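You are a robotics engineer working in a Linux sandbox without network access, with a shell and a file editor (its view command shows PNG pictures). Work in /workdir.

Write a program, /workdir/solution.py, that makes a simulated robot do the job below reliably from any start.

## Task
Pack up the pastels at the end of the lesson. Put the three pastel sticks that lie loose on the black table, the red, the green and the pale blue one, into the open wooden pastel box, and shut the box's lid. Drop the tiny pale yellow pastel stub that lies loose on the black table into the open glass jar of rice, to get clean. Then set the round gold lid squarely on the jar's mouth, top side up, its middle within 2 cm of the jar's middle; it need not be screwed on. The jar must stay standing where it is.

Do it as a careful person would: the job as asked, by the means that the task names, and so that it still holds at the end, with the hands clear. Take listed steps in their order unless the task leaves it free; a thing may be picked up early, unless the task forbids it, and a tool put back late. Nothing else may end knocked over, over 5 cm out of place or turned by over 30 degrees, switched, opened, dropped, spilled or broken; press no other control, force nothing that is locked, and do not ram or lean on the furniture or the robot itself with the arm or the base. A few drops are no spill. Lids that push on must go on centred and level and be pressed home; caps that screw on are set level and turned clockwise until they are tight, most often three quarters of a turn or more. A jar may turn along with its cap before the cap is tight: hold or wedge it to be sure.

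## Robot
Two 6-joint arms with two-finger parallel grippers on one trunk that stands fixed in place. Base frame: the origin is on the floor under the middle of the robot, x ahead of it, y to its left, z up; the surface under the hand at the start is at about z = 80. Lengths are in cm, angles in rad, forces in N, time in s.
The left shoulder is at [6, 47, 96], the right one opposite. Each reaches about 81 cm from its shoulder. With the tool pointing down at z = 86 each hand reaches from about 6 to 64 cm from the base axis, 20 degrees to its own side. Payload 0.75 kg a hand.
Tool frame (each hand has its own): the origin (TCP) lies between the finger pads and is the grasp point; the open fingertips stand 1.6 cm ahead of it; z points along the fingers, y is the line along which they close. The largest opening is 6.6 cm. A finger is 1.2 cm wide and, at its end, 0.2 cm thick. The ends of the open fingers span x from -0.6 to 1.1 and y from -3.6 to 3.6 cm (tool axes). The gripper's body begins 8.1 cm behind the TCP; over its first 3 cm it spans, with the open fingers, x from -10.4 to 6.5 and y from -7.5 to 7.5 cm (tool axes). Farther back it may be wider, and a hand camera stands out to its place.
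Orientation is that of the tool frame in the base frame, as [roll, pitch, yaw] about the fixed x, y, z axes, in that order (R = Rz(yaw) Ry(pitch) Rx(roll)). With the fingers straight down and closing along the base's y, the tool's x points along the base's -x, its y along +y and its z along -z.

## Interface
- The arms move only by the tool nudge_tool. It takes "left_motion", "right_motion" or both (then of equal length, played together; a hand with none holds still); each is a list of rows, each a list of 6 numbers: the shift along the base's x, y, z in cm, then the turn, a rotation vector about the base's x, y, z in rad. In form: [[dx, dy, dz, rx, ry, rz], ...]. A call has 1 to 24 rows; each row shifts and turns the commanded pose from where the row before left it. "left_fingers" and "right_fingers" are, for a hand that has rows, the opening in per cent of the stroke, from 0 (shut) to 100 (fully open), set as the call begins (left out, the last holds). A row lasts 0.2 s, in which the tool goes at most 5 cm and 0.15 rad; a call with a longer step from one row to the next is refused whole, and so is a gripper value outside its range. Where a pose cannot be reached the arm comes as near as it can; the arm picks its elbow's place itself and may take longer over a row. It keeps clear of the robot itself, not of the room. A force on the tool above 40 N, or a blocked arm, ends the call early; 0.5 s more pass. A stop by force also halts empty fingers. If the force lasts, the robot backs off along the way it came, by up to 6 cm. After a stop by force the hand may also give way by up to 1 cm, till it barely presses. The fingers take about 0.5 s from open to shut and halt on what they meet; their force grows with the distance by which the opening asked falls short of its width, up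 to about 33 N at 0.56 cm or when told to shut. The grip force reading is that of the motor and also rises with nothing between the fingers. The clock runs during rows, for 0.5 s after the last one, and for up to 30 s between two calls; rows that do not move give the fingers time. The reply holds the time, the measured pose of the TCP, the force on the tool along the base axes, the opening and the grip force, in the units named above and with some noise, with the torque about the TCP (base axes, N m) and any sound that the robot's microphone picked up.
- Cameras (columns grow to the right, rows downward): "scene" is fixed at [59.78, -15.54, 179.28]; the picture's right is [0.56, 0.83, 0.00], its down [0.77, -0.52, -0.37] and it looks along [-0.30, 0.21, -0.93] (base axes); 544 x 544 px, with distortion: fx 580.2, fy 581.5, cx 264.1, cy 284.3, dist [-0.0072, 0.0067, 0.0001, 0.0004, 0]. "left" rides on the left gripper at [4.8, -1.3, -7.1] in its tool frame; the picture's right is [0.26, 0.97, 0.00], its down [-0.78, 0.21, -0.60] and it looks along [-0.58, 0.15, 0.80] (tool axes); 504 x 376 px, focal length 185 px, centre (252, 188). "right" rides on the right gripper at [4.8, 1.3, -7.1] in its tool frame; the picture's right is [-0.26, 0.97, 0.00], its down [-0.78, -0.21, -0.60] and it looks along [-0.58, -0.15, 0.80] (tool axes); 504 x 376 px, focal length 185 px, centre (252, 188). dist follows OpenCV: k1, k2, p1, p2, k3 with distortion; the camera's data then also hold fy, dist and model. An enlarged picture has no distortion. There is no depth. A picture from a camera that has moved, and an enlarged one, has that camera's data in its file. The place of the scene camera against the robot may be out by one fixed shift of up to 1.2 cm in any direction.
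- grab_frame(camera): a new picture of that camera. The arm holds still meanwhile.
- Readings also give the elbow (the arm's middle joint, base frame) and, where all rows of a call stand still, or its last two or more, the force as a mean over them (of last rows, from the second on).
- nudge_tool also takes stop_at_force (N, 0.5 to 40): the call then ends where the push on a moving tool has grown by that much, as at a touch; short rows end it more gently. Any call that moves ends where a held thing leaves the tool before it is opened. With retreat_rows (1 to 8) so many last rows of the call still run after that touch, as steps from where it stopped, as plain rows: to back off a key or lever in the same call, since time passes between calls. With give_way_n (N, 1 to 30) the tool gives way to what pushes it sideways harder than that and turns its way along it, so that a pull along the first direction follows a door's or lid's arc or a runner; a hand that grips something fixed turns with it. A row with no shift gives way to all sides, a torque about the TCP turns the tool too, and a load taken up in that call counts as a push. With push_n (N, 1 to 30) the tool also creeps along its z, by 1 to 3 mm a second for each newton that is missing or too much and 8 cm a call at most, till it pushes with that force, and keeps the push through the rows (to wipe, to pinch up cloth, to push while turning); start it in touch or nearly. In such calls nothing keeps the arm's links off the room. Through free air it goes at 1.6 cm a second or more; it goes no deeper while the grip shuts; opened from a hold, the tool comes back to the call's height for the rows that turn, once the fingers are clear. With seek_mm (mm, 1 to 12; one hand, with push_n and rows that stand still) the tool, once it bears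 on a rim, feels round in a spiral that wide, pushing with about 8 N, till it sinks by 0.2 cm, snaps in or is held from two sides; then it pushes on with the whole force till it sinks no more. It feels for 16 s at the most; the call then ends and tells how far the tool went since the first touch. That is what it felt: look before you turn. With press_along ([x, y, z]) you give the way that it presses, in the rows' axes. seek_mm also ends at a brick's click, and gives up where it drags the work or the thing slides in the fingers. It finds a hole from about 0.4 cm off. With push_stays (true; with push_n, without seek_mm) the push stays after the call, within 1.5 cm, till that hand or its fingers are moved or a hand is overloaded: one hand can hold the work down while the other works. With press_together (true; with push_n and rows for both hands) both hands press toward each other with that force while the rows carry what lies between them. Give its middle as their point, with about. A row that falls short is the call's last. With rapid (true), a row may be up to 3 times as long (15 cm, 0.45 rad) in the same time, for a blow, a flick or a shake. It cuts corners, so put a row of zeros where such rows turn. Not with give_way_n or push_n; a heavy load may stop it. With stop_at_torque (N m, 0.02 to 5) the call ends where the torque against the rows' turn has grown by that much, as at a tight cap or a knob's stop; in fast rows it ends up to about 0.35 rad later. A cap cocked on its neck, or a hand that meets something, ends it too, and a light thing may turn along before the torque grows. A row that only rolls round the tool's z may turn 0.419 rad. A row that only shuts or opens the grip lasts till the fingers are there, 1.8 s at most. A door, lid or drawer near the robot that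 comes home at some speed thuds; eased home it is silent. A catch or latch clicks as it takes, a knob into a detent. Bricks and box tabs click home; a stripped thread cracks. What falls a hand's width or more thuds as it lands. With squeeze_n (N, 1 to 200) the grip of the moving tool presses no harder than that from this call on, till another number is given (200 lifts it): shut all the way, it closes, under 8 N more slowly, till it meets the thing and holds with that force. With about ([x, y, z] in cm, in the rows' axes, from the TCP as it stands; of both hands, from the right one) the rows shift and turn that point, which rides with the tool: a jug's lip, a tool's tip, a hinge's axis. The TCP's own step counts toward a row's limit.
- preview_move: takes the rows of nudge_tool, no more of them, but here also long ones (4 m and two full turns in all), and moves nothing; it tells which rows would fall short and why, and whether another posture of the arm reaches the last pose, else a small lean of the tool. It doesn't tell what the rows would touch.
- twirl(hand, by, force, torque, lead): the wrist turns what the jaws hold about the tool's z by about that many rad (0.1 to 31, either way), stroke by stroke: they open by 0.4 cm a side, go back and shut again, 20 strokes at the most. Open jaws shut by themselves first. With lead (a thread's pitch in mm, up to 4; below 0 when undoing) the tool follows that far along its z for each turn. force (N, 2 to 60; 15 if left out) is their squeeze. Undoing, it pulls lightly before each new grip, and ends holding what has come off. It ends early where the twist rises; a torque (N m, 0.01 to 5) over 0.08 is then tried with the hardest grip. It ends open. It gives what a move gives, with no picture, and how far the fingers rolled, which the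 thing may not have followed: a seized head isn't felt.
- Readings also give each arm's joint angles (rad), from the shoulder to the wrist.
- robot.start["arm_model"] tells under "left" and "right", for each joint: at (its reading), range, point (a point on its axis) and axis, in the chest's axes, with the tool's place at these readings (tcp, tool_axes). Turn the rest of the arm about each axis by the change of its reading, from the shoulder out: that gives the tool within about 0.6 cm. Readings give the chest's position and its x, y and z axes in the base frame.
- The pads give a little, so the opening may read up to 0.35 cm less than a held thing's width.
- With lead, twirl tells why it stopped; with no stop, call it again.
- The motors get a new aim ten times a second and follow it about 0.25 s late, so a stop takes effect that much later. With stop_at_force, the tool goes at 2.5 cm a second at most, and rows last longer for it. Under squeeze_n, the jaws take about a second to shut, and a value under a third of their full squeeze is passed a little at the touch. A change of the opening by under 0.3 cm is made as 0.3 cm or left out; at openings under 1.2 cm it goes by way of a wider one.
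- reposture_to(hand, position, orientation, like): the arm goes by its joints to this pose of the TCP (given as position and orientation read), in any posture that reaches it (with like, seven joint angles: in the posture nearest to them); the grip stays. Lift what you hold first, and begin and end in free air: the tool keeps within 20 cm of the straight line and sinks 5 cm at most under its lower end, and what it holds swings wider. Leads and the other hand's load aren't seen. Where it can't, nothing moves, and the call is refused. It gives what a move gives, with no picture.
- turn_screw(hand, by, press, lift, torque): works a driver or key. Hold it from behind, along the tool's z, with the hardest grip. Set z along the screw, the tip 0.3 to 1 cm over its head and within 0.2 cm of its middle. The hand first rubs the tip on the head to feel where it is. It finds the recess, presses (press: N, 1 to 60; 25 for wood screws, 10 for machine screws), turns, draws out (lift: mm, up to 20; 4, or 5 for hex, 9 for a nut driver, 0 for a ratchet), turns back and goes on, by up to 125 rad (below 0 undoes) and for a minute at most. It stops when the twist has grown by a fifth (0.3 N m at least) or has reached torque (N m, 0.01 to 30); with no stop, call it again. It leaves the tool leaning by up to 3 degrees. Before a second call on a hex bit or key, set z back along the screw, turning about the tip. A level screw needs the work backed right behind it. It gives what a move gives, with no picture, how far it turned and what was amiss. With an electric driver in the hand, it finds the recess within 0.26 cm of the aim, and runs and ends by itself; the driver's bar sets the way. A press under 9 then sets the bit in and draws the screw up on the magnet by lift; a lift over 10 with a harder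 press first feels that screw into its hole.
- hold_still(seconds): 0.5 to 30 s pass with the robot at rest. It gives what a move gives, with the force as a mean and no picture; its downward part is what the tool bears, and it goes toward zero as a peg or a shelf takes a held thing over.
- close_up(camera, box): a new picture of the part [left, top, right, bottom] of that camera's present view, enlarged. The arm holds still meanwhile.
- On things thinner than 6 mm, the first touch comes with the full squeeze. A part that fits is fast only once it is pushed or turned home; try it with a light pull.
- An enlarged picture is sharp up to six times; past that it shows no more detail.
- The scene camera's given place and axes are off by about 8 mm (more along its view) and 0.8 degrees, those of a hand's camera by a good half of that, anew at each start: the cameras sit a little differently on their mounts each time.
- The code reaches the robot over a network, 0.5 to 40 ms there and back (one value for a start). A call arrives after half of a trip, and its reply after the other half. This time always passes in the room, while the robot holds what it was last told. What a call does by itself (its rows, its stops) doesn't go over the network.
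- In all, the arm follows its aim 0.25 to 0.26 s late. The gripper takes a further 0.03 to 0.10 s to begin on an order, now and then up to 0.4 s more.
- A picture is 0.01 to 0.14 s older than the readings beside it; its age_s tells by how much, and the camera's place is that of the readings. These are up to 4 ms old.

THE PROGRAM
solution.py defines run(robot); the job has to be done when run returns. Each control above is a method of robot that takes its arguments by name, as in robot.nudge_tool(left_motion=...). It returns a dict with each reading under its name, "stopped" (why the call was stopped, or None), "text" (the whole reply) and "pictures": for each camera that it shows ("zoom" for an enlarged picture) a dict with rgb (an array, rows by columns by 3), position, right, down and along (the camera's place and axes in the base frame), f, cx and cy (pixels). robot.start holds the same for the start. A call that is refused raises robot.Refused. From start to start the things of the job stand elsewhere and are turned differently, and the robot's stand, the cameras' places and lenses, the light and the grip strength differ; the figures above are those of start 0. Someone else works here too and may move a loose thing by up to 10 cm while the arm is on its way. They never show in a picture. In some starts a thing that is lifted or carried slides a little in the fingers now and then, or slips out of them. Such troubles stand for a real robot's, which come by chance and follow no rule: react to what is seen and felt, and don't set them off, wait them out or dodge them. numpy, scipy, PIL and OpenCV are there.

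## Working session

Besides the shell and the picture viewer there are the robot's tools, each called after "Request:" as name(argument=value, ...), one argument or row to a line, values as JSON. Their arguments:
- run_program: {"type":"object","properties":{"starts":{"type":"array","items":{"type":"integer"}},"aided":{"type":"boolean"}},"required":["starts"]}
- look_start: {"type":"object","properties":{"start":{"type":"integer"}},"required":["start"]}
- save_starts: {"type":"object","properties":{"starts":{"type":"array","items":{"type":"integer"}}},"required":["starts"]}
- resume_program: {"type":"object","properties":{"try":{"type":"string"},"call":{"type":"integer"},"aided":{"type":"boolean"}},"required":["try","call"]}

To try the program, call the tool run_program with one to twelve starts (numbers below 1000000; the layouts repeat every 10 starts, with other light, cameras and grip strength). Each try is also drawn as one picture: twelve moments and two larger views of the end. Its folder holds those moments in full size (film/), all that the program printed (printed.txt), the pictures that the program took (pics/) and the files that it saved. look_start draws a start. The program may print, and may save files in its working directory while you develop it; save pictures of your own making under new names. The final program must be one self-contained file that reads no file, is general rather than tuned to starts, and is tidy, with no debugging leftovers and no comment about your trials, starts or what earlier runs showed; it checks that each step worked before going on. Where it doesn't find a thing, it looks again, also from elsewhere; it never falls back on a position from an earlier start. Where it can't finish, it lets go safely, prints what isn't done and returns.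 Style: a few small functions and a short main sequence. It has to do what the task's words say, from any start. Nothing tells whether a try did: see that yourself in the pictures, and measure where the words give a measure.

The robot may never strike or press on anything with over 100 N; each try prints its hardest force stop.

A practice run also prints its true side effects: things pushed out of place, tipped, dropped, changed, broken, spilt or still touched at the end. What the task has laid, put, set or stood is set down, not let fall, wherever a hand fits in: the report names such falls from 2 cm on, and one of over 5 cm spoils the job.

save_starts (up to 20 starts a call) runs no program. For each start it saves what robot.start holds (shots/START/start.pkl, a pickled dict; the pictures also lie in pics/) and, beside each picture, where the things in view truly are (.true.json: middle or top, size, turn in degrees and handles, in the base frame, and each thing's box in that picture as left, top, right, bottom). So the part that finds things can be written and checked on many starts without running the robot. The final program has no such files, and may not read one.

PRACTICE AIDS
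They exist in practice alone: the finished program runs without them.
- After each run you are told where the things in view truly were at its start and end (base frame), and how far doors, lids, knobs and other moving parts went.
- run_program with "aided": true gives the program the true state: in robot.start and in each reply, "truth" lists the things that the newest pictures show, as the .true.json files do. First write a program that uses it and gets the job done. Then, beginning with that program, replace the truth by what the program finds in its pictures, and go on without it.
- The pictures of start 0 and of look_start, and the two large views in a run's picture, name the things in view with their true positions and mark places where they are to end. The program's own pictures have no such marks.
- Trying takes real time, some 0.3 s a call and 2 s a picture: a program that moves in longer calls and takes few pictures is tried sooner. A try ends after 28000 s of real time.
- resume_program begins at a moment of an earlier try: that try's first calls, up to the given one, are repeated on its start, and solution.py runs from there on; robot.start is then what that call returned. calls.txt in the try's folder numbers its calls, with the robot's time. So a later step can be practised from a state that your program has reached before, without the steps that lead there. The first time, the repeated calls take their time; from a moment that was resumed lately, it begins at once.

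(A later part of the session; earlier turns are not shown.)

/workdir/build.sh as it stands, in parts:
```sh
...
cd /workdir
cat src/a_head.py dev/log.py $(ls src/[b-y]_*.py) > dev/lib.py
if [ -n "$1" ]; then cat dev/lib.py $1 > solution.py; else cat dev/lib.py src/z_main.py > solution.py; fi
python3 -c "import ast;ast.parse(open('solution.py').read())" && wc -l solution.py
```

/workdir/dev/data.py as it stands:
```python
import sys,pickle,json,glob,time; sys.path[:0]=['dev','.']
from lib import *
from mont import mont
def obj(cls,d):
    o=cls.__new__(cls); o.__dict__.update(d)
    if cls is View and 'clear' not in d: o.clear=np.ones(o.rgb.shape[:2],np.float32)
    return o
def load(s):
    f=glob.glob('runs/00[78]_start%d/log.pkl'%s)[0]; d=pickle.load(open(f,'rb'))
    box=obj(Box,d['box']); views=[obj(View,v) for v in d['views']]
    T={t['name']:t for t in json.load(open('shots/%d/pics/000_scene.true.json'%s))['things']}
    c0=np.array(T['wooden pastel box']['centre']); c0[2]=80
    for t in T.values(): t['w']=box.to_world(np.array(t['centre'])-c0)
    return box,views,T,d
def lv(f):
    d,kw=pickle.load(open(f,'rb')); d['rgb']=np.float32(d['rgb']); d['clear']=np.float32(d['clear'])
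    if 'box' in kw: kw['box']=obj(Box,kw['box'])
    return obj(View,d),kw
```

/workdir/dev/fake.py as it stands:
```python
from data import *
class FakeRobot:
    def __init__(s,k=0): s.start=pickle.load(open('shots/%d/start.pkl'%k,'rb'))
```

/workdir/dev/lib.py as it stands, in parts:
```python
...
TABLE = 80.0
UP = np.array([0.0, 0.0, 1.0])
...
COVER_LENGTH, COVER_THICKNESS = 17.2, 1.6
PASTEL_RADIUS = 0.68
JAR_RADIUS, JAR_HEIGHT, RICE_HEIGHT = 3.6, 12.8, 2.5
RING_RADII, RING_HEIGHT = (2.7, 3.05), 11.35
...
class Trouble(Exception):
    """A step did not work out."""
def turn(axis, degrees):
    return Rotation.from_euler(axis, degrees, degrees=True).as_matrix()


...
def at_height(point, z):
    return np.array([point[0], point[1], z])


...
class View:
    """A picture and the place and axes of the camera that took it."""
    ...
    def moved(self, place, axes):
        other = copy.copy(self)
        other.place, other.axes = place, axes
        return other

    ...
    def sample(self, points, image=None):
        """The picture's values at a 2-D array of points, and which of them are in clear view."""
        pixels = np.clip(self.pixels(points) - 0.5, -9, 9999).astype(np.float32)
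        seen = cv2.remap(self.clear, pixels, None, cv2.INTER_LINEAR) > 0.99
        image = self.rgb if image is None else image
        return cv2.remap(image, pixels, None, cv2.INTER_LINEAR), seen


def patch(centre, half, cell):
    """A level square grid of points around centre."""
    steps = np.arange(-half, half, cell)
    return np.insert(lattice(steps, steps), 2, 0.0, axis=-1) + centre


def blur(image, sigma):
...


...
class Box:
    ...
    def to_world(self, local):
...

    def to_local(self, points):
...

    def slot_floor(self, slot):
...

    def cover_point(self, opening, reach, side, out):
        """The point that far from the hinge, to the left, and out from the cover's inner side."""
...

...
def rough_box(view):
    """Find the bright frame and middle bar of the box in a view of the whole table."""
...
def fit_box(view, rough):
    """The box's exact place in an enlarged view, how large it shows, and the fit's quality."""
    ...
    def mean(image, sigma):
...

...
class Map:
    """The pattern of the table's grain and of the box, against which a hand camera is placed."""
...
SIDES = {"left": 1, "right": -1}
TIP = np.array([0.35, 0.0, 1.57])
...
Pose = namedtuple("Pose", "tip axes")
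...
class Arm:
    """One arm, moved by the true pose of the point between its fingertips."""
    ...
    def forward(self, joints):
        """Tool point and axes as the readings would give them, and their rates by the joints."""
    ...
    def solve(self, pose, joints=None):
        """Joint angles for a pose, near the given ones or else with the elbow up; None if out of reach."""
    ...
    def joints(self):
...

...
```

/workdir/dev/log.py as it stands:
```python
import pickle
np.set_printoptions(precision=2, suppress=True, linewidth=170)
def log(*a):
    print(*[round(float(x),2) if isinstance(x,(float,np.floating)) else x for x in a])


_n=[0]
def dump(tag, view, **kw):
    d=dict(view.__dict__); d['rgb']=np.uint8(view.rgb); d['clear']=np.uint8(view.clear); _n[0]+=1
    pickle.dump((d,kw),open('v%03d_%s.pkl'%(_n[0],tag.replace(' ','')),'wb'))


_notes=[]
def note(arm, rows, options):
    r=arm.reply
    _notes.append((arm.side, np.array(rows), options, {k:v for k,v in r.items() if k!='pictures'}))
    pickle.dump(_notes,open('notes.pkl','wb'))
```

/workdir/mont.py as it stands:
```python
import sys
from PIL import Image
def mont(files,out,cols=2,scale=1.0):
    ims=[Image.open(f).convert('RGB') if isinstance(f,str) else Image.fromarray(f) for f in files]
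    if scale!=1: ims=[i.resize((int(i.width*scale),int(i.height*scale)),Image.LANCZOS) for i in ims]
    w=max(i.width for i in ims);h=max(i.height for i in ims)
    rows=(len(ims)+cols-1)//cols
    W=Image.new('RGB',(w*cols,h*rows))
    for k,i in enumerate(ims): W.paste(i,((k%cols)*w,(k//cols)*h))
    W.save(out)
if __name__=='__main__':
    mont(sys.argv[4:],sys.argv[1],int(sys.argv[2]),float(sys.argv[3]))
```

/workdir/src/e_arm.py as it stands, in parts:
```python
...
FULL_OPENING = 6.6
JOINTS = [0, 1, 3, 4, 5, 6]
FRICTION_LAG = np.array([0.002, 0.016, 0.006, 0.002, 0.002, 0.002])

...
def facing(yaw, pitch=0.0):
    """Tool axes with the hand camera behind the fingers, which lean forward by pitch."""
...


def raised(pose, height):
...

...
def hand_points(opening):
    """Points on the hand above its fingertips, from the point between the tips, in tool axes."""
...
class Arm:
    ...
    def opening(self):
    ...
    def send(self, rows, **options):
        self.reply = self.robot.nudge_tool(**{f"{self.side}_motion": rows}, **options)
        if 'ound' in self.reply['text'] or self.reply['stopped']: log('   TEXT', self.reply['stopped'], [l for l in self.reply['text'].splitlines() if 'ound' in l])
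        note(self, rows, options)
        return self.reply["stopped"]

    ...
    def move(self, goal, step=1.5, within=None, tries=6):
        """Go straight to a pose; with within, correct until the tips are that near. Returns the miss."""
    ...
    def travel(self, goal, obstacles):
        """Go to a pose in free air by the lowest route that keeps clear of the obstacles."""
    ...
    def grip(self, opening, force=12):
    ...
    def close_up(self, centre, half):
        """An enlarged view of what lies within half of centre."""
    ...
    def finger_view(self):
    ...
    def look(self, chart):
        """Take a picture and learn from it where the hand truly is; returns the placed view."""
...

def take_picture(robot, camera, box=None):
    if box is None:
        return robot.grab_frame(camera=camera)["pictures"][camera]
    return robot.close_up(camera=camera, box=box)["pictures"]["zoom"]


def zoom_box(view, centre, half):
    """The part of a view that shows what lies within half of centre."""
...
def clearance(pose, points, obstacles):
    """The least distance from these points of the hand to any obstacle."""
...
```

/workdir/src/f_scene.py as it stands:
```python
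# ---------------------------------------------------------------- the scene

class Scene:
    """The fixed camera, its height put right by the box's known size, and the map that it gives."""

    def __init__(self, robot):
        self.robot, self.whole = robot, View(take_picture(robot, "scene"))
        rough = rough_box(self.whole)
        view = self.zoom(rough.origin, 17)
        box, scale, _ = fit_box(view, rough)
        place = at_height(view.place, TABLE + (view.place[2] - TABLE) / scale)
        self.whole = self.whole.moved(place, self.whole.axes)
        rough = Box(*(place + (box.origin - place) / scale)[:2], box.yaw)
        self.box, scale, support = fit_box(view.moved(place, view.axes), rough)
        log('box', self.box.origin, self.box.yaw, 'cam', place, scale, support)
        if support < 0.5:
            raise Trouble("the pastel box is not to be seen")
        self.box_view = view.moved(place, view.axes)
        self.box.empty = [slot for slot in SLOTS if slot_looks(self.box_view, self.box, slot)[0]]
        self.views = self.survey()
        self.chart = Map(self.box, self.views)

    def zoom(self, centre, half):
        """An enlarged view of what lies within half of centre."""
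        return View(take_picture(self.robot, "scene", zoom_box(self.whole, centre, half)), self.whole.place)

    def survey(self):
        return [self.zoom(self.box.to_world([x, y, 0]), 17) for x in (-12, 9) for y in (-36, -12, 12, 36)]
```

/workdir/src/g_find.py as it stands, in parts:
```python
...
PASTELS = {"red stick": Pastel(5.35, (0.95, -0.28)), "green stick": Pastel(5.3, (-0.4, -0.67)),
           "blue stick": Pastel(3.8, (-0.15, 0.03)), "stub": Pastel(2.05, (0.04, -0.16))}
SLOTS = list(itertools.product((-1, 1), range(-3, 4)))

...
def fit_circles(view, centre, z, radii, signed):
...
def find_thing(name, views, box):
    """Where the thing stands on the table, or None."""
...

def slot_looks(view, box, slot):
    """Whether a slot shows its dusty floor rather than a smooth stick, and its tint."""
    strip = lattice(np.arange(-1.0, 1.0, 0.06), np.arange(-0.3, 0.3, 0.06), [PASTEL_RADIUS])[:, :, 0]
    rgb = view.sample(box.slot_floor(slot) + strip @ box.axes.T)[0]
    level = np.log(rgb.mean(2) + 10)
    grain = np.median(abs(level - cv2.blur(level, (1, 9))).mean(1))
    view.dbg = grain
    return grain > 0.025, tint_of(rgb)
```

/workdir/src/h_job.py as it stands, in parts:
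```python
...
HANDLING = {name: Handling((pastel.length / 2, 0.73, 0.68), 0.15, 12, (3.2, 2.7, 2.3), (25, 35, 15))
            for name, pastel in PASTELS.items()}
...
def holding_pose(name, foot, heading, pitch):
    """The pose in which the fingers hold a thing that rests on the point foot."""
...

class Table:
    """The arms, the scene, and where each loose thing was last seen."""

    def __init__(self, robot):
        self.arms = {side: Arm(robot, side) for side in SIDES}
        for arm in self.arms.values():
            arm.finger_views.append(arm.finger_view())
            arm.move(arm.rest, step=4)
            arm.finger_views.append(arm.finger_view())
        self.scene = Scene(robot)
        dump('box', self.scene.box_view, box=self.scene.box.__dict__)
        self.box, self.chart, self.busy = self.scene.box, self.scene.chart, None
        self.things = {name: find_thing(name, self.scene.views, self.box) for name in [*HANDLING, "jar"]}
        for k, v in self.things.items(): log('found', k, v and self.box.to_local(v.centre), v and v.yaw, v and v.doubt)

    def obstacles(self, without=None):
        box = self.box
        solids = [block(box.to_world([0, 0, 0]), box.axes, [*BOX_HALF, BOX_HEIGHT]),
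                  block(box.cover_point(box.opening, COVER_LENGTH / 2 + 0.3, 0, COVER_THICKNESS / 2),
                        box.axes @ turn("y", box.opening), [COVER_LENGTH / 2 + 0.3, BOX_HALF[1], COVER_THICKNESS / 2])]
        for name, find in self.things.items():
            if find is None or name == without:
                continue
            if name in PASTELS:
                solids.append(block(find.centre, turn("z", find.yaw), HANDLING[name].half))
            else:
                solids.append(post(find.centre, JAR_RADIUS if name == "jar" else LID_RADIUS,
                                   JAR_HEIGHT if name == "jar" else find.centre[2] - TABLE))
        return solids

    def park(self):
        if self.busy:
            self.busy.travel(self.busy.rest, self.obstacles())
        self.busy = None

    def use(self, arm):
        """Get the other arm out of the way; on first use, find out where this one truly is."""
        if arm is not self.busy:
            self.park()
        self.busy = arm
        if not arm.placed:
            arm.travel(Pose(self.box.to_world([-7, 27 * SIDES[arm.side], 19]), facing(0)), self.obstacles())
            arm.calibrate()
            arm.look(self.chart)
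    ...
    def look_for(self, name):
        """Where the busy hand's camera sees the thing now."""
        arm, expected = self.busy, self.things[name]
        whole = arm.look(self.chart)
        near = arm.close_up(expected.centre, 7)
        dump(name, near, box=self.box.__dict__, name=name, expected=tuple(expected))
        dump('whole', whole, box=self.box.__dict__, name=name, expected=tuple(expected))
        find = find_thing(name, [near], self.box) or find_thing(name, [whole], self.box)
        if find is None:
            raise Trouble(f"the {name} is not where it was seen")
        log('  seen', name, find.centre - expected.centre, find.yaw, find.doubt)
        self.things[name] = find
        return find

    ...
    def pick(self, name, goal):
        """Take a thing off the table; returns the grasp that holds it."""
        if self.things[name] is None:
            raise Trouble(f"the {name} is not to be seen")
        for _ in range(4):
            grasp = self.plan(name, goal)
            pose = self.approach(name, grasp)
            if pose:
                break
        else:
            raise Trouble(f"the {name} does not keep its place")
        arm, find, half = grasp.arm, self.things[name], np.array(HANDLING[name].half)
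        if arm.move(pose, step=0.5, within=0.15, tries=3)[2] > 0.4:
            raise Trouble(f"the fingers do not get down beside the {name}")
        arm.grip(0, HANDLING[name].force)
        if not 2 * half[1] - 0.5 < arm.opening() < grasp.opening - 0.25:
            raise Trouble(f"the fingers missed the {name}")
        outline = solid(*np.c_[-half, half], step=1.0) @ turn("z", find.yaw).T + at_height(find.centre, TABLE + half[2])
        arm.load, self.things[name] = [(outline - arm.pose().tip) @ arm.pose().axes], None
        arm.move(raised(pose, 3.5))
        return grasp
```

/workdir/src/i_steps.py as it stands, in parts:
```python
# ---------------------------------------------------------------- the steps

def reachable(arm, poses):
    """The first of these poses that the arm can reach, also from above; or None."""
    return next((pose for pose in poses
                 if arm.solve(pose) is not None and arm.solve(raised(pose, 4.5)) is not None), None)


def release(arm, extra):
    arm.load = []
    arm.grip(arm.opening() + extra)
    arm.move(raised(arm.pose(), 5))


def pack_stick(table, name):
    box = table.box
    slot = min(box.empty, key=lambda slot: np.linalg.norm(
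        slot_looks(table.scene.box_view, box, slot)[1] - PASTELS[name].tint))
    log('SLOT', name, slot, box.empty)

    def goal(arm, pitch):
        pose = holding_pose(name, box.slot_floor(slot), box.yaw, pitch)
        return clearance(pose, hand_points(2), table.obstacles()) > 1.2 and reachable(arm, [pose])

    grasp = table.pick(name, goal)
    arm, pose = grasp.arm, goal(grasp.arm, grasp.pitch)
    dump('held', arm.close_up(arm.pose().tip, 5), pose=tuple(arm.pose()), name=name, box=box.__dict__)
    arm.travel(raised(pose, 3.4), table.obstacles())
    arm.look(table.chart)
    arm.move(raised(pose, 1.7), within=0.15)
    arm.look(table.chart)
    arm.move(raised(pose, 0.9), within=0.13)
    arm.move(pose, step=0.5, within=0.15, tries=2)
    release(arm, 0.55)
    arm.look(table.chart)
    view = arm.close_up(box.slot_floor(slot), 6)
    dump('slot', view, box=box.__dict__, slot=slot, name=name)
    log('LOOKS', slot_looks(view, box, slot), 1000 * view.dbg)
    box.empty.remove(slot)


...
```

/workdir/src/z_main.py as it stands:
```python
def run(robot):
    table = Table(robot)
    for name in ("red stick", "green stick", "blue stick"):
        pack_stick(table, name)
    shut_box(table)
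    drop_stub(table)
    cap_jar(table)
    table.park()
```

View /workdir/pics/m.png

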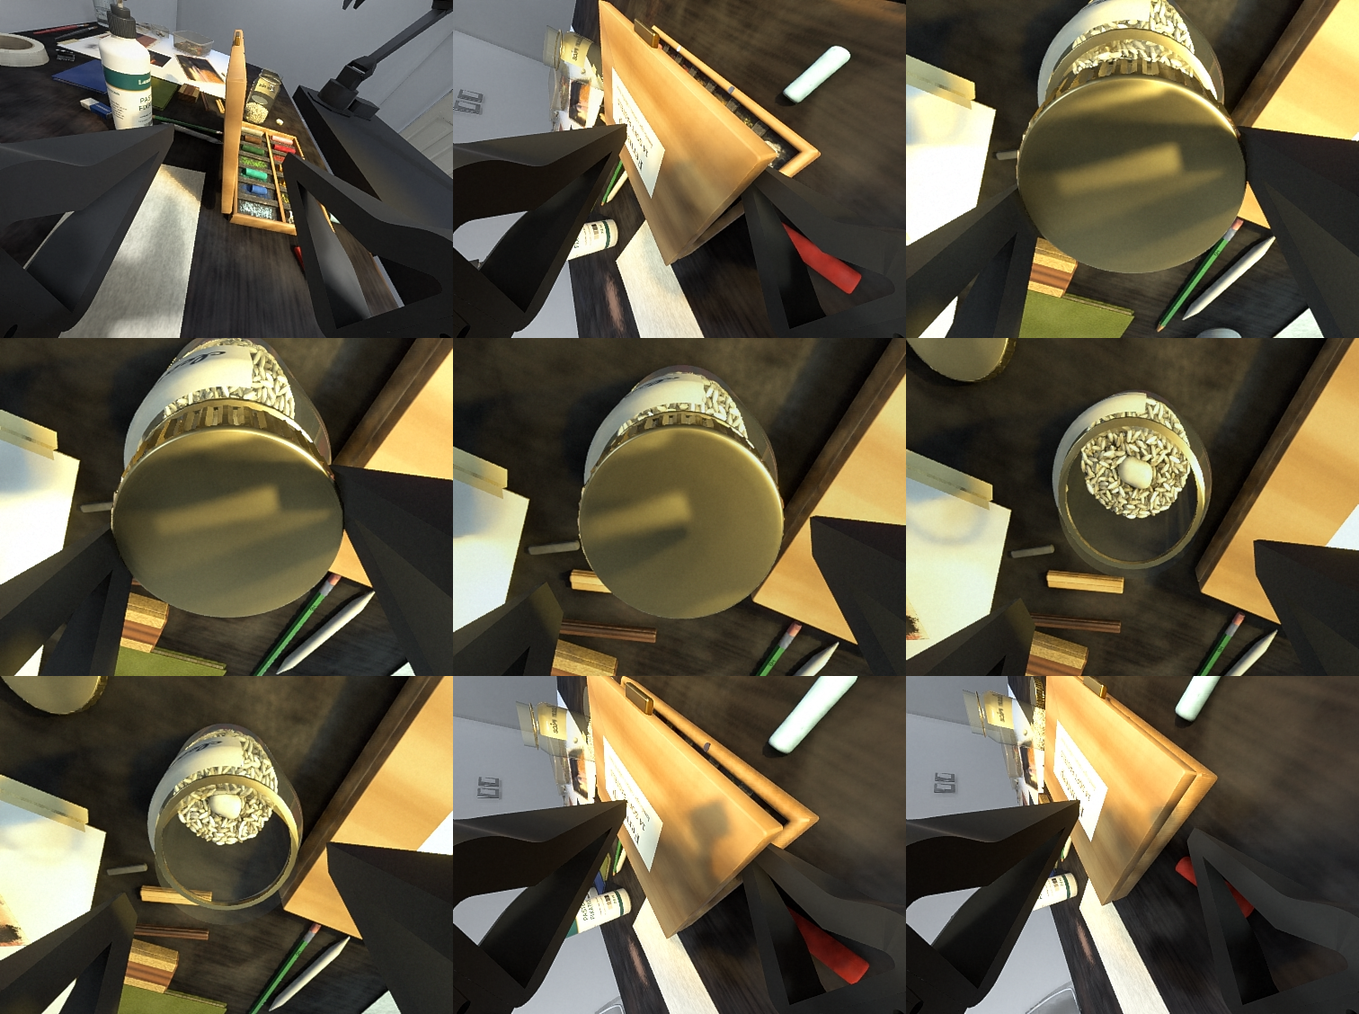

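```bash
cd /workdir && cat > dev/t8.py <<'EOF'
from fake import *
def table_of(run,s):
    N=pickle.load(open(run+'/notes.pkl','rb')); r=FakeRobot(s); out=[]
    for side in SIDES:
        arm=Arm(r,side); q0=arm.joints(); p,a,_=arm.forward(q0); qc=q0.copy(); last=q0; lastc=q0
        for sd,rows,opt,rep in N:
            if sd!=side: continue
            dirs=np.zeros(6)
            for row in rows:
                p=p+row[:3]; a=Rotation.from_rotvec(row[3:]).as_matrix()@a
                q=arm.solve(Pose(p+a@TIP,a),qc)
                if q is None: print('none'); continue
                qc=q
            arm.reply=rep; q=arm.joints()
            pt,ax,J=arm.forward(q)
            out.append(dict(side=side,t=rep['time'],q=q,lag=qc-q,dq=q-last,J=J,F=np.array(rep[side+'_wrist_force']),M=np.array(rep[side+'_moment']),r=np.linalg.norm((pt-arm.chest-arm.model['point'][0])[:2]),z=pt[2]))
            last=q
    return out
if __name__=='__main__':
  np.set_printoptions(precision=0)
  for o in table_of('runs/012_start0',0):
    tau=o['J'].T@np.r_[o['F']/100,o['M']]
    print(o['side'][0],'%5.1f'%o['t'],'r%3.0f'%o['r'],'dq',np.clip(o['dq']*1000,-99,99).round().astype(int),'lag',(o['lag']*1000).round().astype(int),'tau',(tau*10).round().astype(int))
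EOF
python3 dev/t8.py
```

```text
l   2.4 r 19 dq [-99 -99  99  14 -99 -99] lag [ 14 -16  33 -14 -23  15] tau [  0   0 -36   0 -23   0]
l  14.4 r 31 dq [ 99  99  29 -15 -99  99] lag [  9  29   0 -10  -9  10] tau [ -5 -14 -12  -3   5   0]
l  15.1 r 31 dq [ 2  4 -9 -1  8  2] lag [ 8 24 -9 -5 -7  3] tau [-1  9 45  0 21  0]
l  18.0 r 31 dq [ 1  0 -2  1 -1  1] lag [ 7 24 -8 -6 -7  2] tau [ 1  7 37  0 17 -1]
l  23.1 r 49 dq [-99  99 -99  99 -31  99] lag [ -1  32 -31  17  13 -11] tau [ 29  -9  32 -14  31   0]
l  24.6 r 53 dq [-68  99 -48  99 -10  65] lag [ -3  31 -37   8  21  -8] tau [ 33 -15  26 -15  32   0]
l  25.3 r 54 dq [ -2   0 -14   8  11   0] lag [ -4   0 -35  11  28 -18] tau [ 11  27  23 -14  -3   0]
l  26.4 r 54 dq [  5   3 -20 -16   8  45] lag [  3  33 -39   1  27  -7] tau [ 27 -19  22 -10  26   0]
l  28.1 r 56 dq [ 99  37 -64  39 -90  44] lag [  3  28 -36  14  15 -11] tau [ 31 -21  23 -14  34  -1]
l  31.0 r 57 dq [ 1  2 -5  1 -5  3] lag [  2  26 -30  13  20 -14] tau [ 16 -14  13  -6  18   0]
l  32.5 r 53 dq [ 26 -99  99  74 -43 -99] lag [  1 -12 -19   6  21 -17] tau [-34  39 -17   8 -32   0]
l  34.0 r 50 dq [ 32 -99  99  99 -40 -99] lag [  1 -10 -19  -3  20 -12] tau [-22  42  -3   4 -24   0]
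l  35.3 r 48 dq [ 22 -27  53 -87  11 -99] lag [  3 -13 -15 -10  14 -11] tau [-28  34 -15  10 -32   1]
l  37.7 r 48 dq [ 1  0 -1 -4  1  6] lag [  2 -14 -15  -6  14 -17] tau [-2  4  2  0 -3  0]
l  38.6 r 48 dq [ 23 -23 -10 -83 -45 -99] lag [  5 -11 -31  -6  10 -11] tau [ -7  40  31 -14  -7   0]
l  39.9 r 46 dq [ 67 -50  76 -61 -99 -99] lag [  7 -13 -17 -11   0  -4] tau [-24  33 -20   9 -25   1]
l  41.4 r 45 dq [ 99 -40  93   3 -99 -99] lag [  4 -10 -18 -12   3   1] tau [-28  29 -22   5 -24  -1]
l  43.2 r 45 dq [ 55   0  43  84 -99 -99] lag [  4  19 -14  -8  -2   2] tau [ -7 -16 -23   5   1  -1]
l  44.5 r 44 dq [ 19   6  59  99 -39 -99] lag [  3  25 -14  -8  -2  -2] tau [ -6 -27 -24   5   7  -1]
l  47.3 r 41 dq [-99 -26  93   3  65 -99] lag [  5 -10 -15 -16  -6   2] tau [-12  28 -17   6 -17   0]
l  48.6 r 40 dq [-40 -99  -4 -99   6  99] lag [ -1  -6 -27 -20   7   9] tau [  3  41  35  -9 -10   1]
l  54.2 r 41 dq [-4 -3 -8 -9  9  7] lag [  3  -4 -19 -12  -2   3] tau [-11  31  11  -3 -12   1]
l  57.1 r 46 dq [ 99  99 -99 -99  99  99] lag [  9  25 -34 -20   6   5] tau [ 9 12 50 -6 28  0]
l  58.6 r 49 dq [ 99  99 -99 -99  99  99] lag [ 10  26 -35 -21  13  11] tau [ 0 17 59  0 36  0]
l  59.3 r 49 dq [ 10   0 -10 -17   4  14] lag [  7  -6 -34 -16  10  12] tau [-4 32 30 -1  6  0]
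l  60.5 r 49 dq [ 10  19  51  -5 -99  13] lag [  9  25 -17 -20  -2  16] tau [ -3 -28 -23   0  -4   0]
l  62.5 r 49 dq [  1  16  20  -4 -42   7] lag [  6  35 -13 -16 -16  13] tau [   0 -102  -65    0   -3    0]
l  63.8 r 49 dq [ -1 -38 -65   4  99  -4] lag [  5 -22 -32 -15  13  11] tau [ 4 40 22  1 -3  0]
l  66.7 r 34 dq [-99 -99  99   1  99  85] lag [  5 -16   8 -13  -1  11] tau [  4  -3 -47   3 -34   0]
l  68.8 r 21 dq [-99 -99  99  -2  99  63] lag [ 13 -10  22 -11 -12  11] tau [  1   1 -39   2 -27   0]
l  69.8 r 20 dq [-25  -5  57   6 -22 -22] lag [ 18  -6  22 -10 -19  10] tau [  3   0 -35   2 -16   0]
r   4.5 r 19 dq [-99 -99  99  12 -46 -99] lag [ 14 -13  25 -11 -13  15] tau [  1  -2 -41   1 -26   0]
r  72.7 r 34 dq [ 99  99 -93 -10 -99  99] lag [  8  21 -11  -8 -10  12] tau [-2 14 56  0 34  0]
r  73.4 r 34 dq [ 1 -1 -9  1 -3  1] lag [  9 -10 -14 -10 -11  12] tau [-2 27 25  0  5  0]
r  76.4 r 34 dq [ 2 -1 -3  0 -3  0] lag [  6  -9 -11 -10  -8  12] tau [ 0 25 18  0  1 -1]
r  78.9 r 46 dq [-92  99 -99  -3  99 -99] lag [  7  11 -11 -20  -9   7] tau [ 1 20 63  2 38  0]
r  79.6 r 46 dq [  1   1  -5 -15   2  -2] lag [ 13 -21  -6 -21 -15  13] tau [-3 28 22  0  6  0]
r  81.0 r 46 dq [  5 -36  99   6 -99   4] lag [ 14 -29   7 -15 -18  17] tau [ -5  -8 -63  -4 -42  -1]
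r  84.5 r 46 dq [ 1 -4  6  6 -8  1] lag [ 13 -25   2 -21 -10  15] tau [ -1  -3 -58   1 -39   0]
r  89.5 r 37 dq [ 99 -99  99 -99 -99 -99] lag [  9  12  25 -26 -45  30] tau [ -2 -24 -24  -6   1   0]
r  90.6 r 37 dq [  2  99  99 -56 -99  99] lag [  7  20  16 -32 -44  36] tau [  2 -25 -25  -5   0   0]
r  91.3 r 37 dq [ 13  25  10 -43 -28  59] lag [ 11  20  17 -44 -40  48] tau [ -3 -23 -26  -7   0   0]
r  92.8 r 38 dq [-11  99 -80 -21  19  70] lag [  0  17  -3 -32 -32  34] tau [-11   7  48   9  23   0]
r  93.5 r 39 dq [-11   2 -11  13   4 -17] lag [  3 -16   4 -35 -34  39] tau [ 1 31 34  9  3  0]
r  94.5 r 39 dq [  0  -1  13 -10 -24  -3] lag [  5  19  11 -33 -37  33] tau [  2 -23 -25  -5  -2   1]
r  95.2 r 38 dq [ 0  8  1 -1 -2 -3] lag [  7  15  11 -28 -36  34] tau [ -4 -16  -6  -4   4   0]
r  96.3 r 38 dq [  0  33   5 -10 -31  23] lag [  8  18  14 -37 -39  46] tau [  2 -29 -28  -5  -1   1]
r  99.2 r 38 dq [ 1  2  2 -2 -5  4] lag [  7  15  12 -35 -35  42] tau [-10 -13  13  -1  11   0]
r 100.3 r 38 dq [  0 -76 -18  40  82 -68] lag [  7 -22  -2 -28 -28  37] tau [ 0 37 29  7 -3  0]
r 103.4 r 44 dq [-99  99 -99  99  99  99] lag [  4   2   5 -12 -23  24] tau [-12  18  62   8  36   0]
r 105.5 r 48 dq [-99  99 -99  64  99  99] lag [  7  -2  10 -15 -22  20] tau [-20  30  67   3  47   0]
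r 106.2 r 47 dq [-5 -1 21 18 -6 12] lag [  5 -36  40 -14 -42  15] tau [ 17 -22 -50  -3 -35   0]
r 107.2 r 47 dq [ -2 -23  99  36 -83  22] lag [  7 -43  23 -13 -31  17] tau [ 20 -11 -68  -3 -56   0]
r 107.9 r 47 dq [ 0 -8  1  3 -1  0] lag [ 12 -44   9 -14 -20  13] tau [ -2  30   7   2 -16   0]
r 108.6 r 47 dq [  0   1 -21   1  19  -2] lag [ 14 -45  15 -20 -28  13] tau [-3 38 29  5  1  1]
r 109.9 r 47 dq [  3  -5  70   0 -72  18] lag [ 14  -4  17 -16 -27  20] tau [ 10 -28 -37  -3 -14   0]
r 111.5 r 47 dq [ 0  0  2  0 -1  1] lag [ 14  -4  15 -16 -26  19] tau [  8 -14 -33  -2 -20   0]
r 112.8 r 47 dq [  3   6 -99 -16  99 -47] lag [ 11 -19  14 -19 -22   8] tau [-17  31  53   4  32   0]
r 114.5 r 47 dq [ 0 -1  2  2 -2  0] lag [ 11 -18  12 -21 -20   8] tau [ 11 -23 -43  -2 -27  -1]
r 117.6 r 47 dq [-99 -99  99  99 -99  99] lag [  7 -36  15 -16 -18  15] tau [  2 -11 -66  -1 -47   0]
r 118.3 r 47 dq [ -8 -23  30  12 -30  -7] lag [  5 -32   8 -11 -13  10] tau [  5 -15 -67   1 -45   0]
r 119.9 r 45 dq [ -9 -64  99  13 -99 -26] lag [  7 -33  13 -15 -21   9] tau [  4 -12 -69   0 -44   0]
r 121.7 r 45 dq [ 0 -3  5  0 -2  0] lag [  7 -29   8 -15 -20   9] tau [  4  -1 -54   1 -38   0]
r 124.5 r 37 dq [-99 -99  99   7 -99 -76] lag [ 15  23   5 -27 -23  32] tau [  5 -23 -24   1  -1   0]
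r 125.2 r 36 dq [ 5 32  2 -9 -8 12] lag [ 18  23 -10 -29 -18  37] tau [-5 -1 29 -1 23  0]
r 126.7 r 38 dq [ 12  99 -56 -10 -28  19] lag [ 18  21 -15 -28 -19  34] tau [-3 10 52  0 33  0]
r 127.4 r 38 dq [ 3  1 -6 -2  0 -1] lag [ 16 -12 -12 -27 -15  31] tau [ 1 31 34  1  9  0]
r 128.4 r 38 dq [  0   2   6   1 -16  -1] lag [ 11  23   3 -22 -20  29] tau [  5 -30 -31   0  -5  -1]
r 129.3 r 38 dq [-6  6  7  7 -5 -3] lag [ 13  21   1 -25 -17  29] tau [  2 -27 -26  -1  -3  -1]
r 130.4 r 38 dq [  1  32  10   0 -42   1] lag [ 14  21   2 -30 -19  30] tau [ -1 -27 -29   0  -5   0]
r 132.5 r 38 dq [ 0 -1  2 -7 -3 -2] lag [ 14  22  -1 -23 -16  32] tau [ -1 -53 -60  -2 -14  -1]
r 133.6 r 38 dq [  2 -63 -29   4  99   6] lag [ 12 -19 -15 -18  -8  24] tau [-2 37 29 -2  0 -1]
r 136.6 r 47 dq [ 99  99 -99  12  99  33] lag [ 14  10  -7 -17 -12  16] tau [ 0 23 66 -1 39  0]
r 137.3 r 47 dq [ 1  3 -4  0  1 -1] lag [ 13   7  -3 -17 -14  17] tau [-3 23 64 -2 38  0]
r 138.0 r 47 dq [ 3 -1  9 -2 -7  5] lag [ 12 -23  10 -20 -16  15] tau [ -3 -13 -59  -1 -38   0]
r 139.2 r 46 dq [  2 -12  99 -10 -94   4] lag [ 12 -32  10 -19 -19  22] tau [ -2  -7 -63   0 -43   0]
r 139.9 r 46 dq [-1 -7  2  1 -4  4] lag [ 12 -32   7 -20 -19  21] tau [  3   2 -47   1 -35   0]
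r 140.6 r 46 dq [ 0 -3  1  1 -5  0] lag [ 12 -30  -5 -20 -14  16] tau [ 1 26  3 -1 -7  0]
r 141.6 r 46 dq [  1  -1  10  -2 -14   0] lag [ 13 -29  11 -22 -19  17] tau [ -5 -10 -61  -1 -40   1]
r 142.3 r 46 dq [ 0 -1  6  0 -5  0] lag [ 13 -28   9 -23 -15  17] tau [ -7  -9 -62  -2 -41   1]
r 143.2 r 46 dq [  0  -1  16  -1 -17   1] lag [ 13   5   5 -23 -12  17] tau [ -2 -34 -42   0 -12   0]
r 144.2 r 46 dq [  2   0   9  -6 -11   1] lag [ 10  16   7 -17 -14  15] tau [  4 -49 -46   0  -9   0]
r 146.0 r 46 dq [ -3  10  12   8 -14  -7] lag [ 10  22   7 -20 -17  21] tau [  6 -61 -48   1  -4   0]
r 147.1 r 46 dq [ 1  9  5 -1 -7  1] lag [ 10  14   2 -20 -10  20] tau [  2 -19  -7   1   3   0]
r 148.4 r 46 dq [ -1 -19 -99   1  99   0] lag [ 11 -33  -8 -20  -6  16] tau [-1 43 30  0 -2  0]
r 151.6 r 29 dq [-99 -99  99  -1  99  99] lag [ 16 -22  22 -21  -9  23] tau [  4  -4 -47   2 -33   0]
r 153.3 r 20 dq [-99 -99  99  -3  90  76] lag [ 23 -15  26 -19  -8  27] tau [  4  -3 -43   4 -27   0]
r 154.1 r 20 dq [-10   6  46   4  -7  -2] lag [ 20  12  26 -14 -21  18] tau [  5 -12 -20   3   4   0]
```

```bash
cd /workdir && python3 - <<'EOF'
import sys; sys.path[:0]=['dev']
from data import *
fs=sorted(glob.glob('runs/011_start0/v*held.pkl'))+sorted(glob.glob('runs/011_start0/v*slot.pkl'))
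ims=[np.uint8(lv(f)[0].rgb) for f in fs]
mont(ims,'pics/m.png',3,0.9); print(fs)
mont([np.uint8(lv('runs/011_start0/v001_box.pkl')[0].rgb)],'pics/m2.png',1,1.5)
EOF
```

```text
['runs/011_start0/v006_held.pkl', 'runs/011_start0/v012_held.pkl', 'runs/011_start0/v018_held.pkl', 'runs/011_start0/v007_slot.pkl', 'runs/011_start0/v013_slot.pkl', 'runs/011_start0/v019_slot.pkl']
```

View /workdir/pics/m.png

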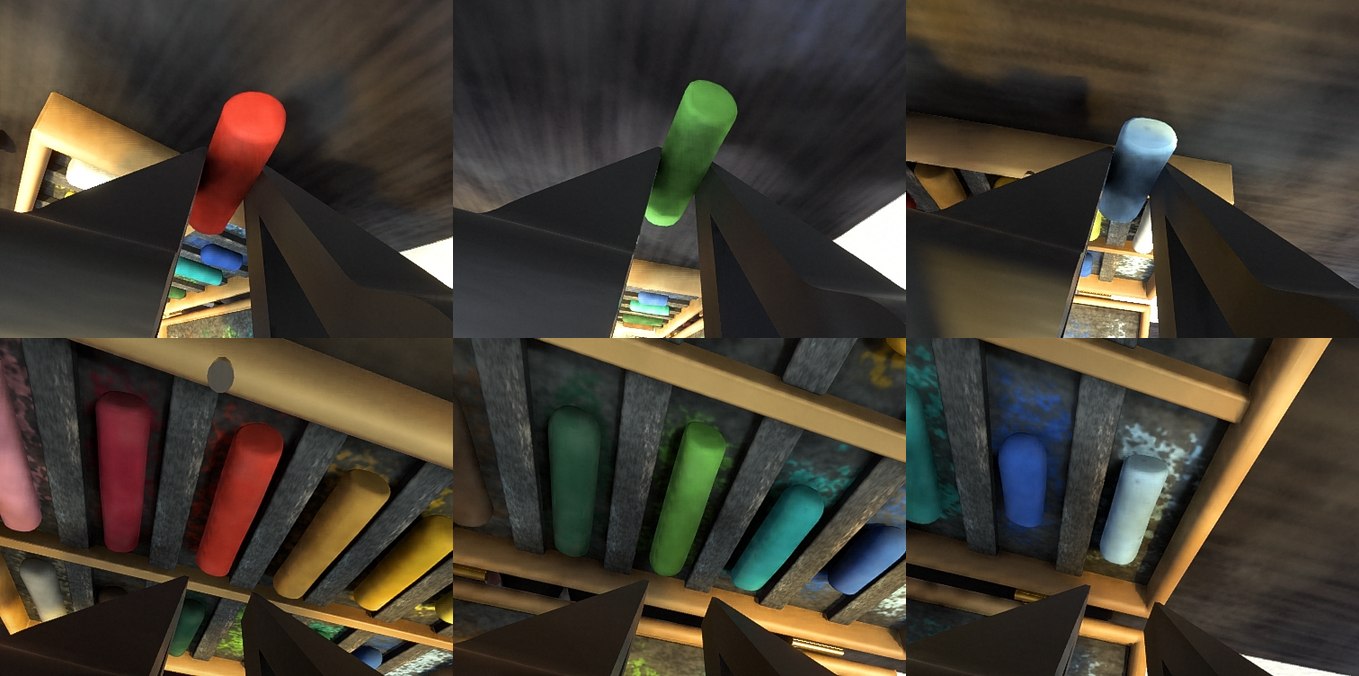

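View /workdir/pics/m2.png

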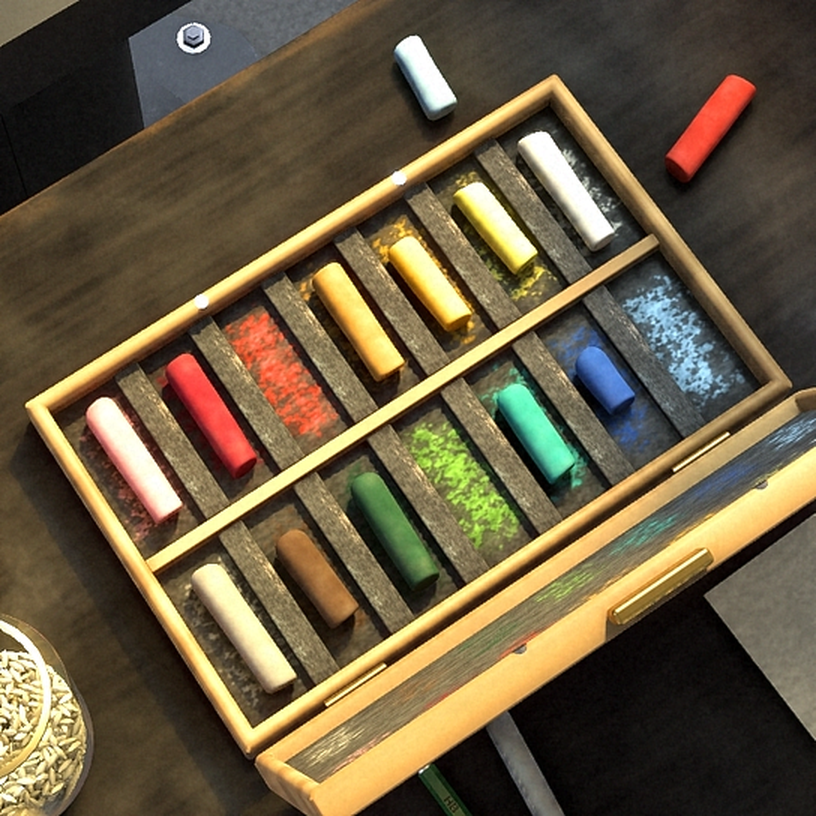

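```bash
cd /workdir && python3 - <<'EOF'
import re
# ---- scene
s=open('src/f_scene.py').read()
s='''# ---------------------------------------------------------------- the scene

class Scene:
    """The fixed camera, its height put right by the box's known size, and the map that it gives."""

    def __init__(self, robot):
        self.robot, self.whole = robot, View(take_picture(robot, "scene"))
        rough = rough_box(self.whole)
        self.box, scale, _ = fit_box(self.zoom(rough.origin, 17), rough)
        place = at_height(self.whole.place, TABLE + (self.whole.place[2] - TABLE) / scale)
        self.whole = self.whole.moved(place, self.whole.axes)
        if not self.find_open_box():
            raise Trouble("the open pastel box is not to be seen")
        self.survey()

    def zoom(self, centre, half):
        """An enlarged view of what lies within half of centre."""
        return View(take_picture(self.robot, "scene", zoom_box(self.whole, centre, half)), self.whole.place)

    def find_open_box(self):
        """Measure the box and see which of its slots are empty; False if it does not show open."""
        rough = rough_box(View(take_picture(self.robot, "scene"), self.whole.place))
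        view = self.zoom(rough.origin, 17)
        box, scale, support = fit_box(view, rough)
        log('box', box.origin, box.yaw, 'cam', view.place, scale, support)
        if support > 0.5:
            box.empty = [slot for slot in SLOTS if slot_looks(view, box, slot)[0]]
            self.box, self.box_view = box, view
            dump('box', view, box=box.__dict__)
        return support > 0.5

    def survey(self):
        self.views = [self.zoom(self.box.to_world([x, y, 0]), 17) for x in (-12, 9) for y in (-36, -12, 12, 36)]
        for v in self.views: dump('tile', v, box=self.box.__dict__)
        self.chart = Map(self.box, self.views)


'''
open('src/f_scene.py','w').write(s)

# ---- find
s=open('src/g_find.py').read()
s=s.replace('''def slot_looks(''','''def stub_in_rice(view, jar):
    """Whether a smooth bright thing lies on the grains in the jar."""
    ground = patch(at_height(jar, TABLE + RICE_HEIGHT + PASTEL_RADIUS), 4, 0.05)
    rgb, seen = view.sample(ground)
    level = np.log(rgb.mean(2) + 10)
    grain = blur(abs(level - blur(level, 2.5)), 4)
    rice = seen & (np.linalg.norm((ground - jar)[..., :2], axis=-1) < 2.9)
    bright = rice & (blur(level, 4) > np.median(level[rice]) - 0.1)
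    view.dbg = grain[bright].min() / np.median(grain[rice])
    return grain[bright].min() < 0.3 * np.median(grain[rice])


def slot_looks(''')
open('src/g_find.py','w').write(s)

# ---- job
s=open('src/h_job.py').read()
a=s.index('class Table:'); b=s.index('    def obstacles(')
s=s[:a]+'''class Table:
    """The arms, the scene, and where each loose thing was last seen."""

    def __init__(self, robot):
        self.arms = {side: Arm(robot, side) for side in SIDES}
        for arm in self.arms.values():
            arm.finger_views.append(arm.finger_view())
            arm.move(arm.rest, step=4)
            arm.finger_views.append(arm.finger_view())
        self.scene, self.busy, self.grasp, self.things = Scene(robot), None, None, {}
        self.take_stock()
        self.slots = {name: min(self.box.empty, default=None, key=lambda slot: np.linalg.norm(
            slot_looks(self.scene.box_view, self.box, slot)[1] - PASTELS[name].tint)) for name in STICKS}
        log('slots', self.slots)

    def take_stock(self):
        self.box, self.chart = self.scene.box, self.scene.chart
        jar = self.things.get("jar")
        self.things = {name: find_thing(name, self.scene.views, self.box) for name in [*HANDLING, "jar"]}
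        self.things["jar"] = self.things["jar"] or jar
        for k, v in self.things.items(): log('found', k, v and self.box.to_local(v.centre), v and v.yaw, v and v.doubt)

    def recover(self):
        """Back off, see whether the hand still holds its thing, and look the table over afresh."""
        arm = self.busy
        if arm:
            arm.send([[0, 0, 1.5, 0, 0, 0]] * 3 + [[0] * 6] * 3)
            if arm.opening() < 1.0:
                arm.load, self.grasp = [], None
        self.park()
        if not self.scene.find_open_box():
            self.box.opening = 0
        self.scene.survey()
        self.take_stock()

'''+s[b:]
s=s.replace('''        find = find_thing(name, [near], self.box) or find_thing(name, [whole], self.box)
''','''        find = find_thing(name, [near], self.box) or find_thing(name, [whole], self.box)
''')
s=s.replace('''        """Take a thing off the table; returns the grasp that holds it."""
''','''        """Take a thing off the table, unless it is in hand already; returns the grasp that holds it."""
        if self.grasp:
            self.use(self.grasp.arm)
            return self.grasp
''')
s=s.replace('''        arm.move(raised(pose, 3.5))
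        return grasp
''','''        self.grasp = grasp
        dump('gripped', arm.close_up(arm.pose().tip, 5), pose=tuple(arm.pose()), name=name, box=self.box.__dict__)
        arm.move(raised(pose, 3.5))
        return grasp

    def release(self, extra):
        """Open the fingers by so much and go up."""
        arm, self.grasp = self.busy, None
        arm.load = []
        arm.grip(arm.opening() + extra)
        arm.move(raised(arm.pose(), 5))
''')
open('src/h_job.py','w').write(s)
s=open('src/g_find.py').read()
s=s.replace('SLOTS = list','STICKS = ("red stick", "green stick", "blue stick")\nSLOTS = list')
open('src/g_find.py','w').write(s)

open('src/i_steps.py','w').write('''# ---------------------------------------------------------------- the steps

def reachable(arm, poses):
    """The first of these poses that the arm can reach, also from above; or None."""
    return next((pose for pose in poses
                 if arm.solve(pose) is not None and arm.solve(raised(pose, 4.5)) is not None), None)


def pack_stick(table, name):
    box, slot = table.box, table.slots[name]

    def goal(arm, pitch):
        pose = holding_pose(name, box.slot_floor(slot), box.yaw, pitch)
        return clearance(pose, hand_points(2), table.obstacles()) > 1.2 and reachable(arm, [pose])

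    grasp = table.pick(name, goal)
    arm, pose = grasp.arm, goal(grasp.arm, grasp.pitch)
    arm.travel(raised(pose, 3.4), table.obstacles())
    arm.look(table.chart)
    arm.move(raised(pose, 1.7), within=0.15)
    arm.look(table.chart)
    dump('held', arm.close_up(arm.pose().tip, 5), pose=tuple(arm.pose()), name=name, box=box.__dict__)
    arm.move(raised(pose, 0.9), within=0.13)
    arm.move(pose, step=0.5, within=0.15, tries=2)
    table.release(0.55)
    arm.look(table.chart)
    view = arm.close_up(box.slot_floor(slot), 6)
    dump('slot', view, box=box.__dict__, slot=slot, name=name)
    log('LOOKS', slot_looks(view, box, slot), 1000 * view.dbg)
    if slot_looks(view, box, slot)[0]:
        raise Trouble(f"the {name} does not show in its slot")
    if slot in box.empty:
        box.empty.remove(slot)


def straddling(box, opening, side, gap):
    """The pose in which the fingers reach round the cover's left edge, which rests on the lower one."""
    tilt = np.interp(opening, [10, 70], [35, 0])
    axes = box.axes @ turn("y", opening) @ turn("z", 10) @ turn("x", tilt) @ [[-1, 0, 0], [0, 0, -1], [0, -1, 0]]
    return Pose(box.cover_point(opening, 14.5, side, 0) - gap / 2 * axes[:, 1], axes)


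def lower_cover(table):
    box, arm, wide, narrow = table.box, table.use(table.arms["left"]), FULL_OPENING, 3.0
    start = box.opening - 10
    arm.grip(wide)
    arm.travel(straddling(box, start, 18, wide), table.obstacles())
    arm.look(table.chart)
    arm.move(straddling(box, start, 17, wide), within=0.3)
    arm.move(straddling(box, start, 11.3, wide), step=1.0)
    for gap, openings in ((narrow, (85, 70, 55)), (wide, (45, 30, 15))):
        arm.grip(gap)
        for box.opening in openings:
            arm.move(straddling(box, box.opening, 11.3, gap), step=1.0)
    arm.look(table.chart)
    arm.move(straddling(box, 8, 11.3, wide), step=0.5, within=0.2)
    arm.move(straddling(box, 3, 11.6, wide), step=0.4)
    arm.move(straddling(box, 1.5, 15.5, wide), step=0.4)
    box.opening = 0
    arm.move(raised(straddling(box, 1.5, 17, wide), 5))


def shut_box(table):
    if table.box.opening > 60:
        lower_cover(table)
    box, arm = table.box, table.use(table.arms["left"])
    top = Pose(box.cover_point(0, 15, 5, COVER_THICKNESS), facing(box.yaw - 45))
    arm.grip(0)
    arm.travel(raised(top, 4), table.obstacles())
    arm.look(table.chart)
    arm.move(raised(top, 1), within=0.2)
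    ajar = arm.move(raised(top, -0.8), step=0.3)[2] - 0.8
    log('AJAR', ajar)
    arm.move(raised(top, 5))
    if ajar > 0.35:
        raise Trouble("the box's lid stands ajar")


def over_mouth(table, name, arm, pitch, height):
    """The pose that holds a thing so high over the jar's mouth."""
    foot = at_height(table.things["jar"].centre, TABLE + JAR_HEIGHT + height)
    outward = np.degrees(np.arctan2(*(foot - arm.chest - arm.model["point"][0])[1::-1]))
    poses = [holding_pose(name, foot, outward + spin, pitch) for spin in (0, 45, -45, 90, -90, 135, -135)]
    return reachable(arm, poses)


def sight_jar(table, name, arm, pitch):
    """Bring the hand's camera over the jar and measure the jar's neck past what the fingers hold."""
    for height in (3.5, 2.0):
        pose = over_mouth(table, name, arm, pitch, height)
        pose = Pose(pose.tip - 2.7 * pose.axes[:, 0] * [1, 1, 0], pose.axes)
        if height > 3:
            arm.travel(pose, table.obstacles())
        else:
            arm.move(pose, within=0.25)
        arm.look(table.chart)
        view = arm.close_up(table.things["jar"].centre, 6)
        find = fit_circles(view, table.things["jar"].centre, TABLE + RING_HEIGHT, RING_RADII, False)
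        dump('jar', view, box=table.box.__dict__, expected=tuple(table.things["jar"]), name=name, pose=tuple(arm.pose()))
        log('  seen jar', find.centre - table.things["jar"].centre, find.doubt)
        if find.doubt > 0.62:
            raise Trouble("the jar is not where it was seen")
        table.things["jar"] = find
    return view


def drop_stub(table):
    arm, pitch = table.arms["right"], 0
    if table.grasp or table.things["stub"]:
        arm, _, pitch, _ = table.pick("stub", lambda arm, pitch: over_mouth(table, "stub", arm, pitch, 0))
        sight_jar(table, "stub", arm, pitch)
        arm.move(over_mouth(table, "stub", arm, pitch, 1.0), within=0.25)
        arm.move(over_mouth(table, "stub", arm, pitch, -1.0), step=0.7)
        table.release(0.7)
    view = sight_jar(table, "stub", table.use(arm), pitch)
    log('INRICE', stub_in_rice(view, table.things["jar"].centre), view.dbg)
    if not stub_in_rice(view, table.things["jar"].centre):
        raise Trouble("the stub does not show in the rice")


def cap_jar(table):
    arm, _, pitch, _ = table.pick("lid", lambda arm, pitch: over_mouth(table, "lid", arm, pitch, 0))
    sight_jar(table, "lid", arm, pitch)
    dump('held', arm.close_up(arm.pose().tip, 5), pose=tuple(arm.pose()), name='lid', jar=table.things['jar'].centre, box=table.box.__dict__)
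    arm.move(over_mouth(table, "lid", arm, pitch, 0.9), within=0.1)
    arm.move(over_mouth(table, "lid", arm, pitch, 0.4), within=0.08)
    for h in (-0.2, -0.7, -1.3):
        arm.move(over_mouth(table, "lid", arm, pitch, h), step=0.3)
    table.release(1)
    dump('capped', arm.close_up(arm.pose().tip - 5 * UP, 6), jar=table.things['jar'].centre)


''')
open('src/z_main.py','w').write('''def attempt(robot, table, step, *names):
    """Do a step, looking the table over after each mishap; whether it got done."""
    for count in range(4):
        try:
            if count:
                table.recover()
            step(table, *names)
            return True
        except (Trouble, robot.Refused) as trouble:
            print("TROUBLE", trouble)
    return False


def run(robot):
    table = Table(robot)
    if all([attempt(robot, table, pack_stick, name) for name in STICKS]):
        attempt(robot, table, shut_box)
    if attempt(robot, table, drop_stub):
        attempt(robot, table, cap_jar)
    table.park()
''')
s=open('src/e_arm.py').read()
s=s.replace('''def take_picture(robot, camera, box=None):
    if box is None:
        return robot.grab_frame(camera=camera)["pictures"][camera]
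    return robot.close_up(camera=camera, box=box)["pictures"]["zoom"]
''','''def take_picture(robot, camera, box=None):
    reply = robot.grab_frame(camera=camera) if box is None else robot.close_up(camera=camera, box=box)
    _truth[0] = (reply.get('truth'), reply.get('time'))  # dbg
    return reply["pictures"][camera if box is None else "zoom"]
''')
s=s.replace("0.016, 0.006,","0.017, 0.007,")
s=s.replace("log('   TEXT', self.reply['stopped'], [l for l in self.reply['text'].splitlines() if 'ound' in l])","log('   TEXT', self.reply['time'], self.reply['stopped'], self.pose().tip, [l for l in self.reply['text'].splitlines() if 'ound' in l])")
open('src/e_arm.py','w').write(s)
s=open('dev/log.py').read()
s=s.replace("_n=[0]","_n=[0]; _truth=[None]").replace("_n[0]+=1","_n[0]+=1; kw['truth']=_truth[0]")
open('dev/log.py','w').write(s)
EOF
./build.sh; df -h /workdir | tail -1; du -sh runs
```

```text
1117 solution.py
/dev/vda        252G  2.3G   79G   3% /
856M	runs
```

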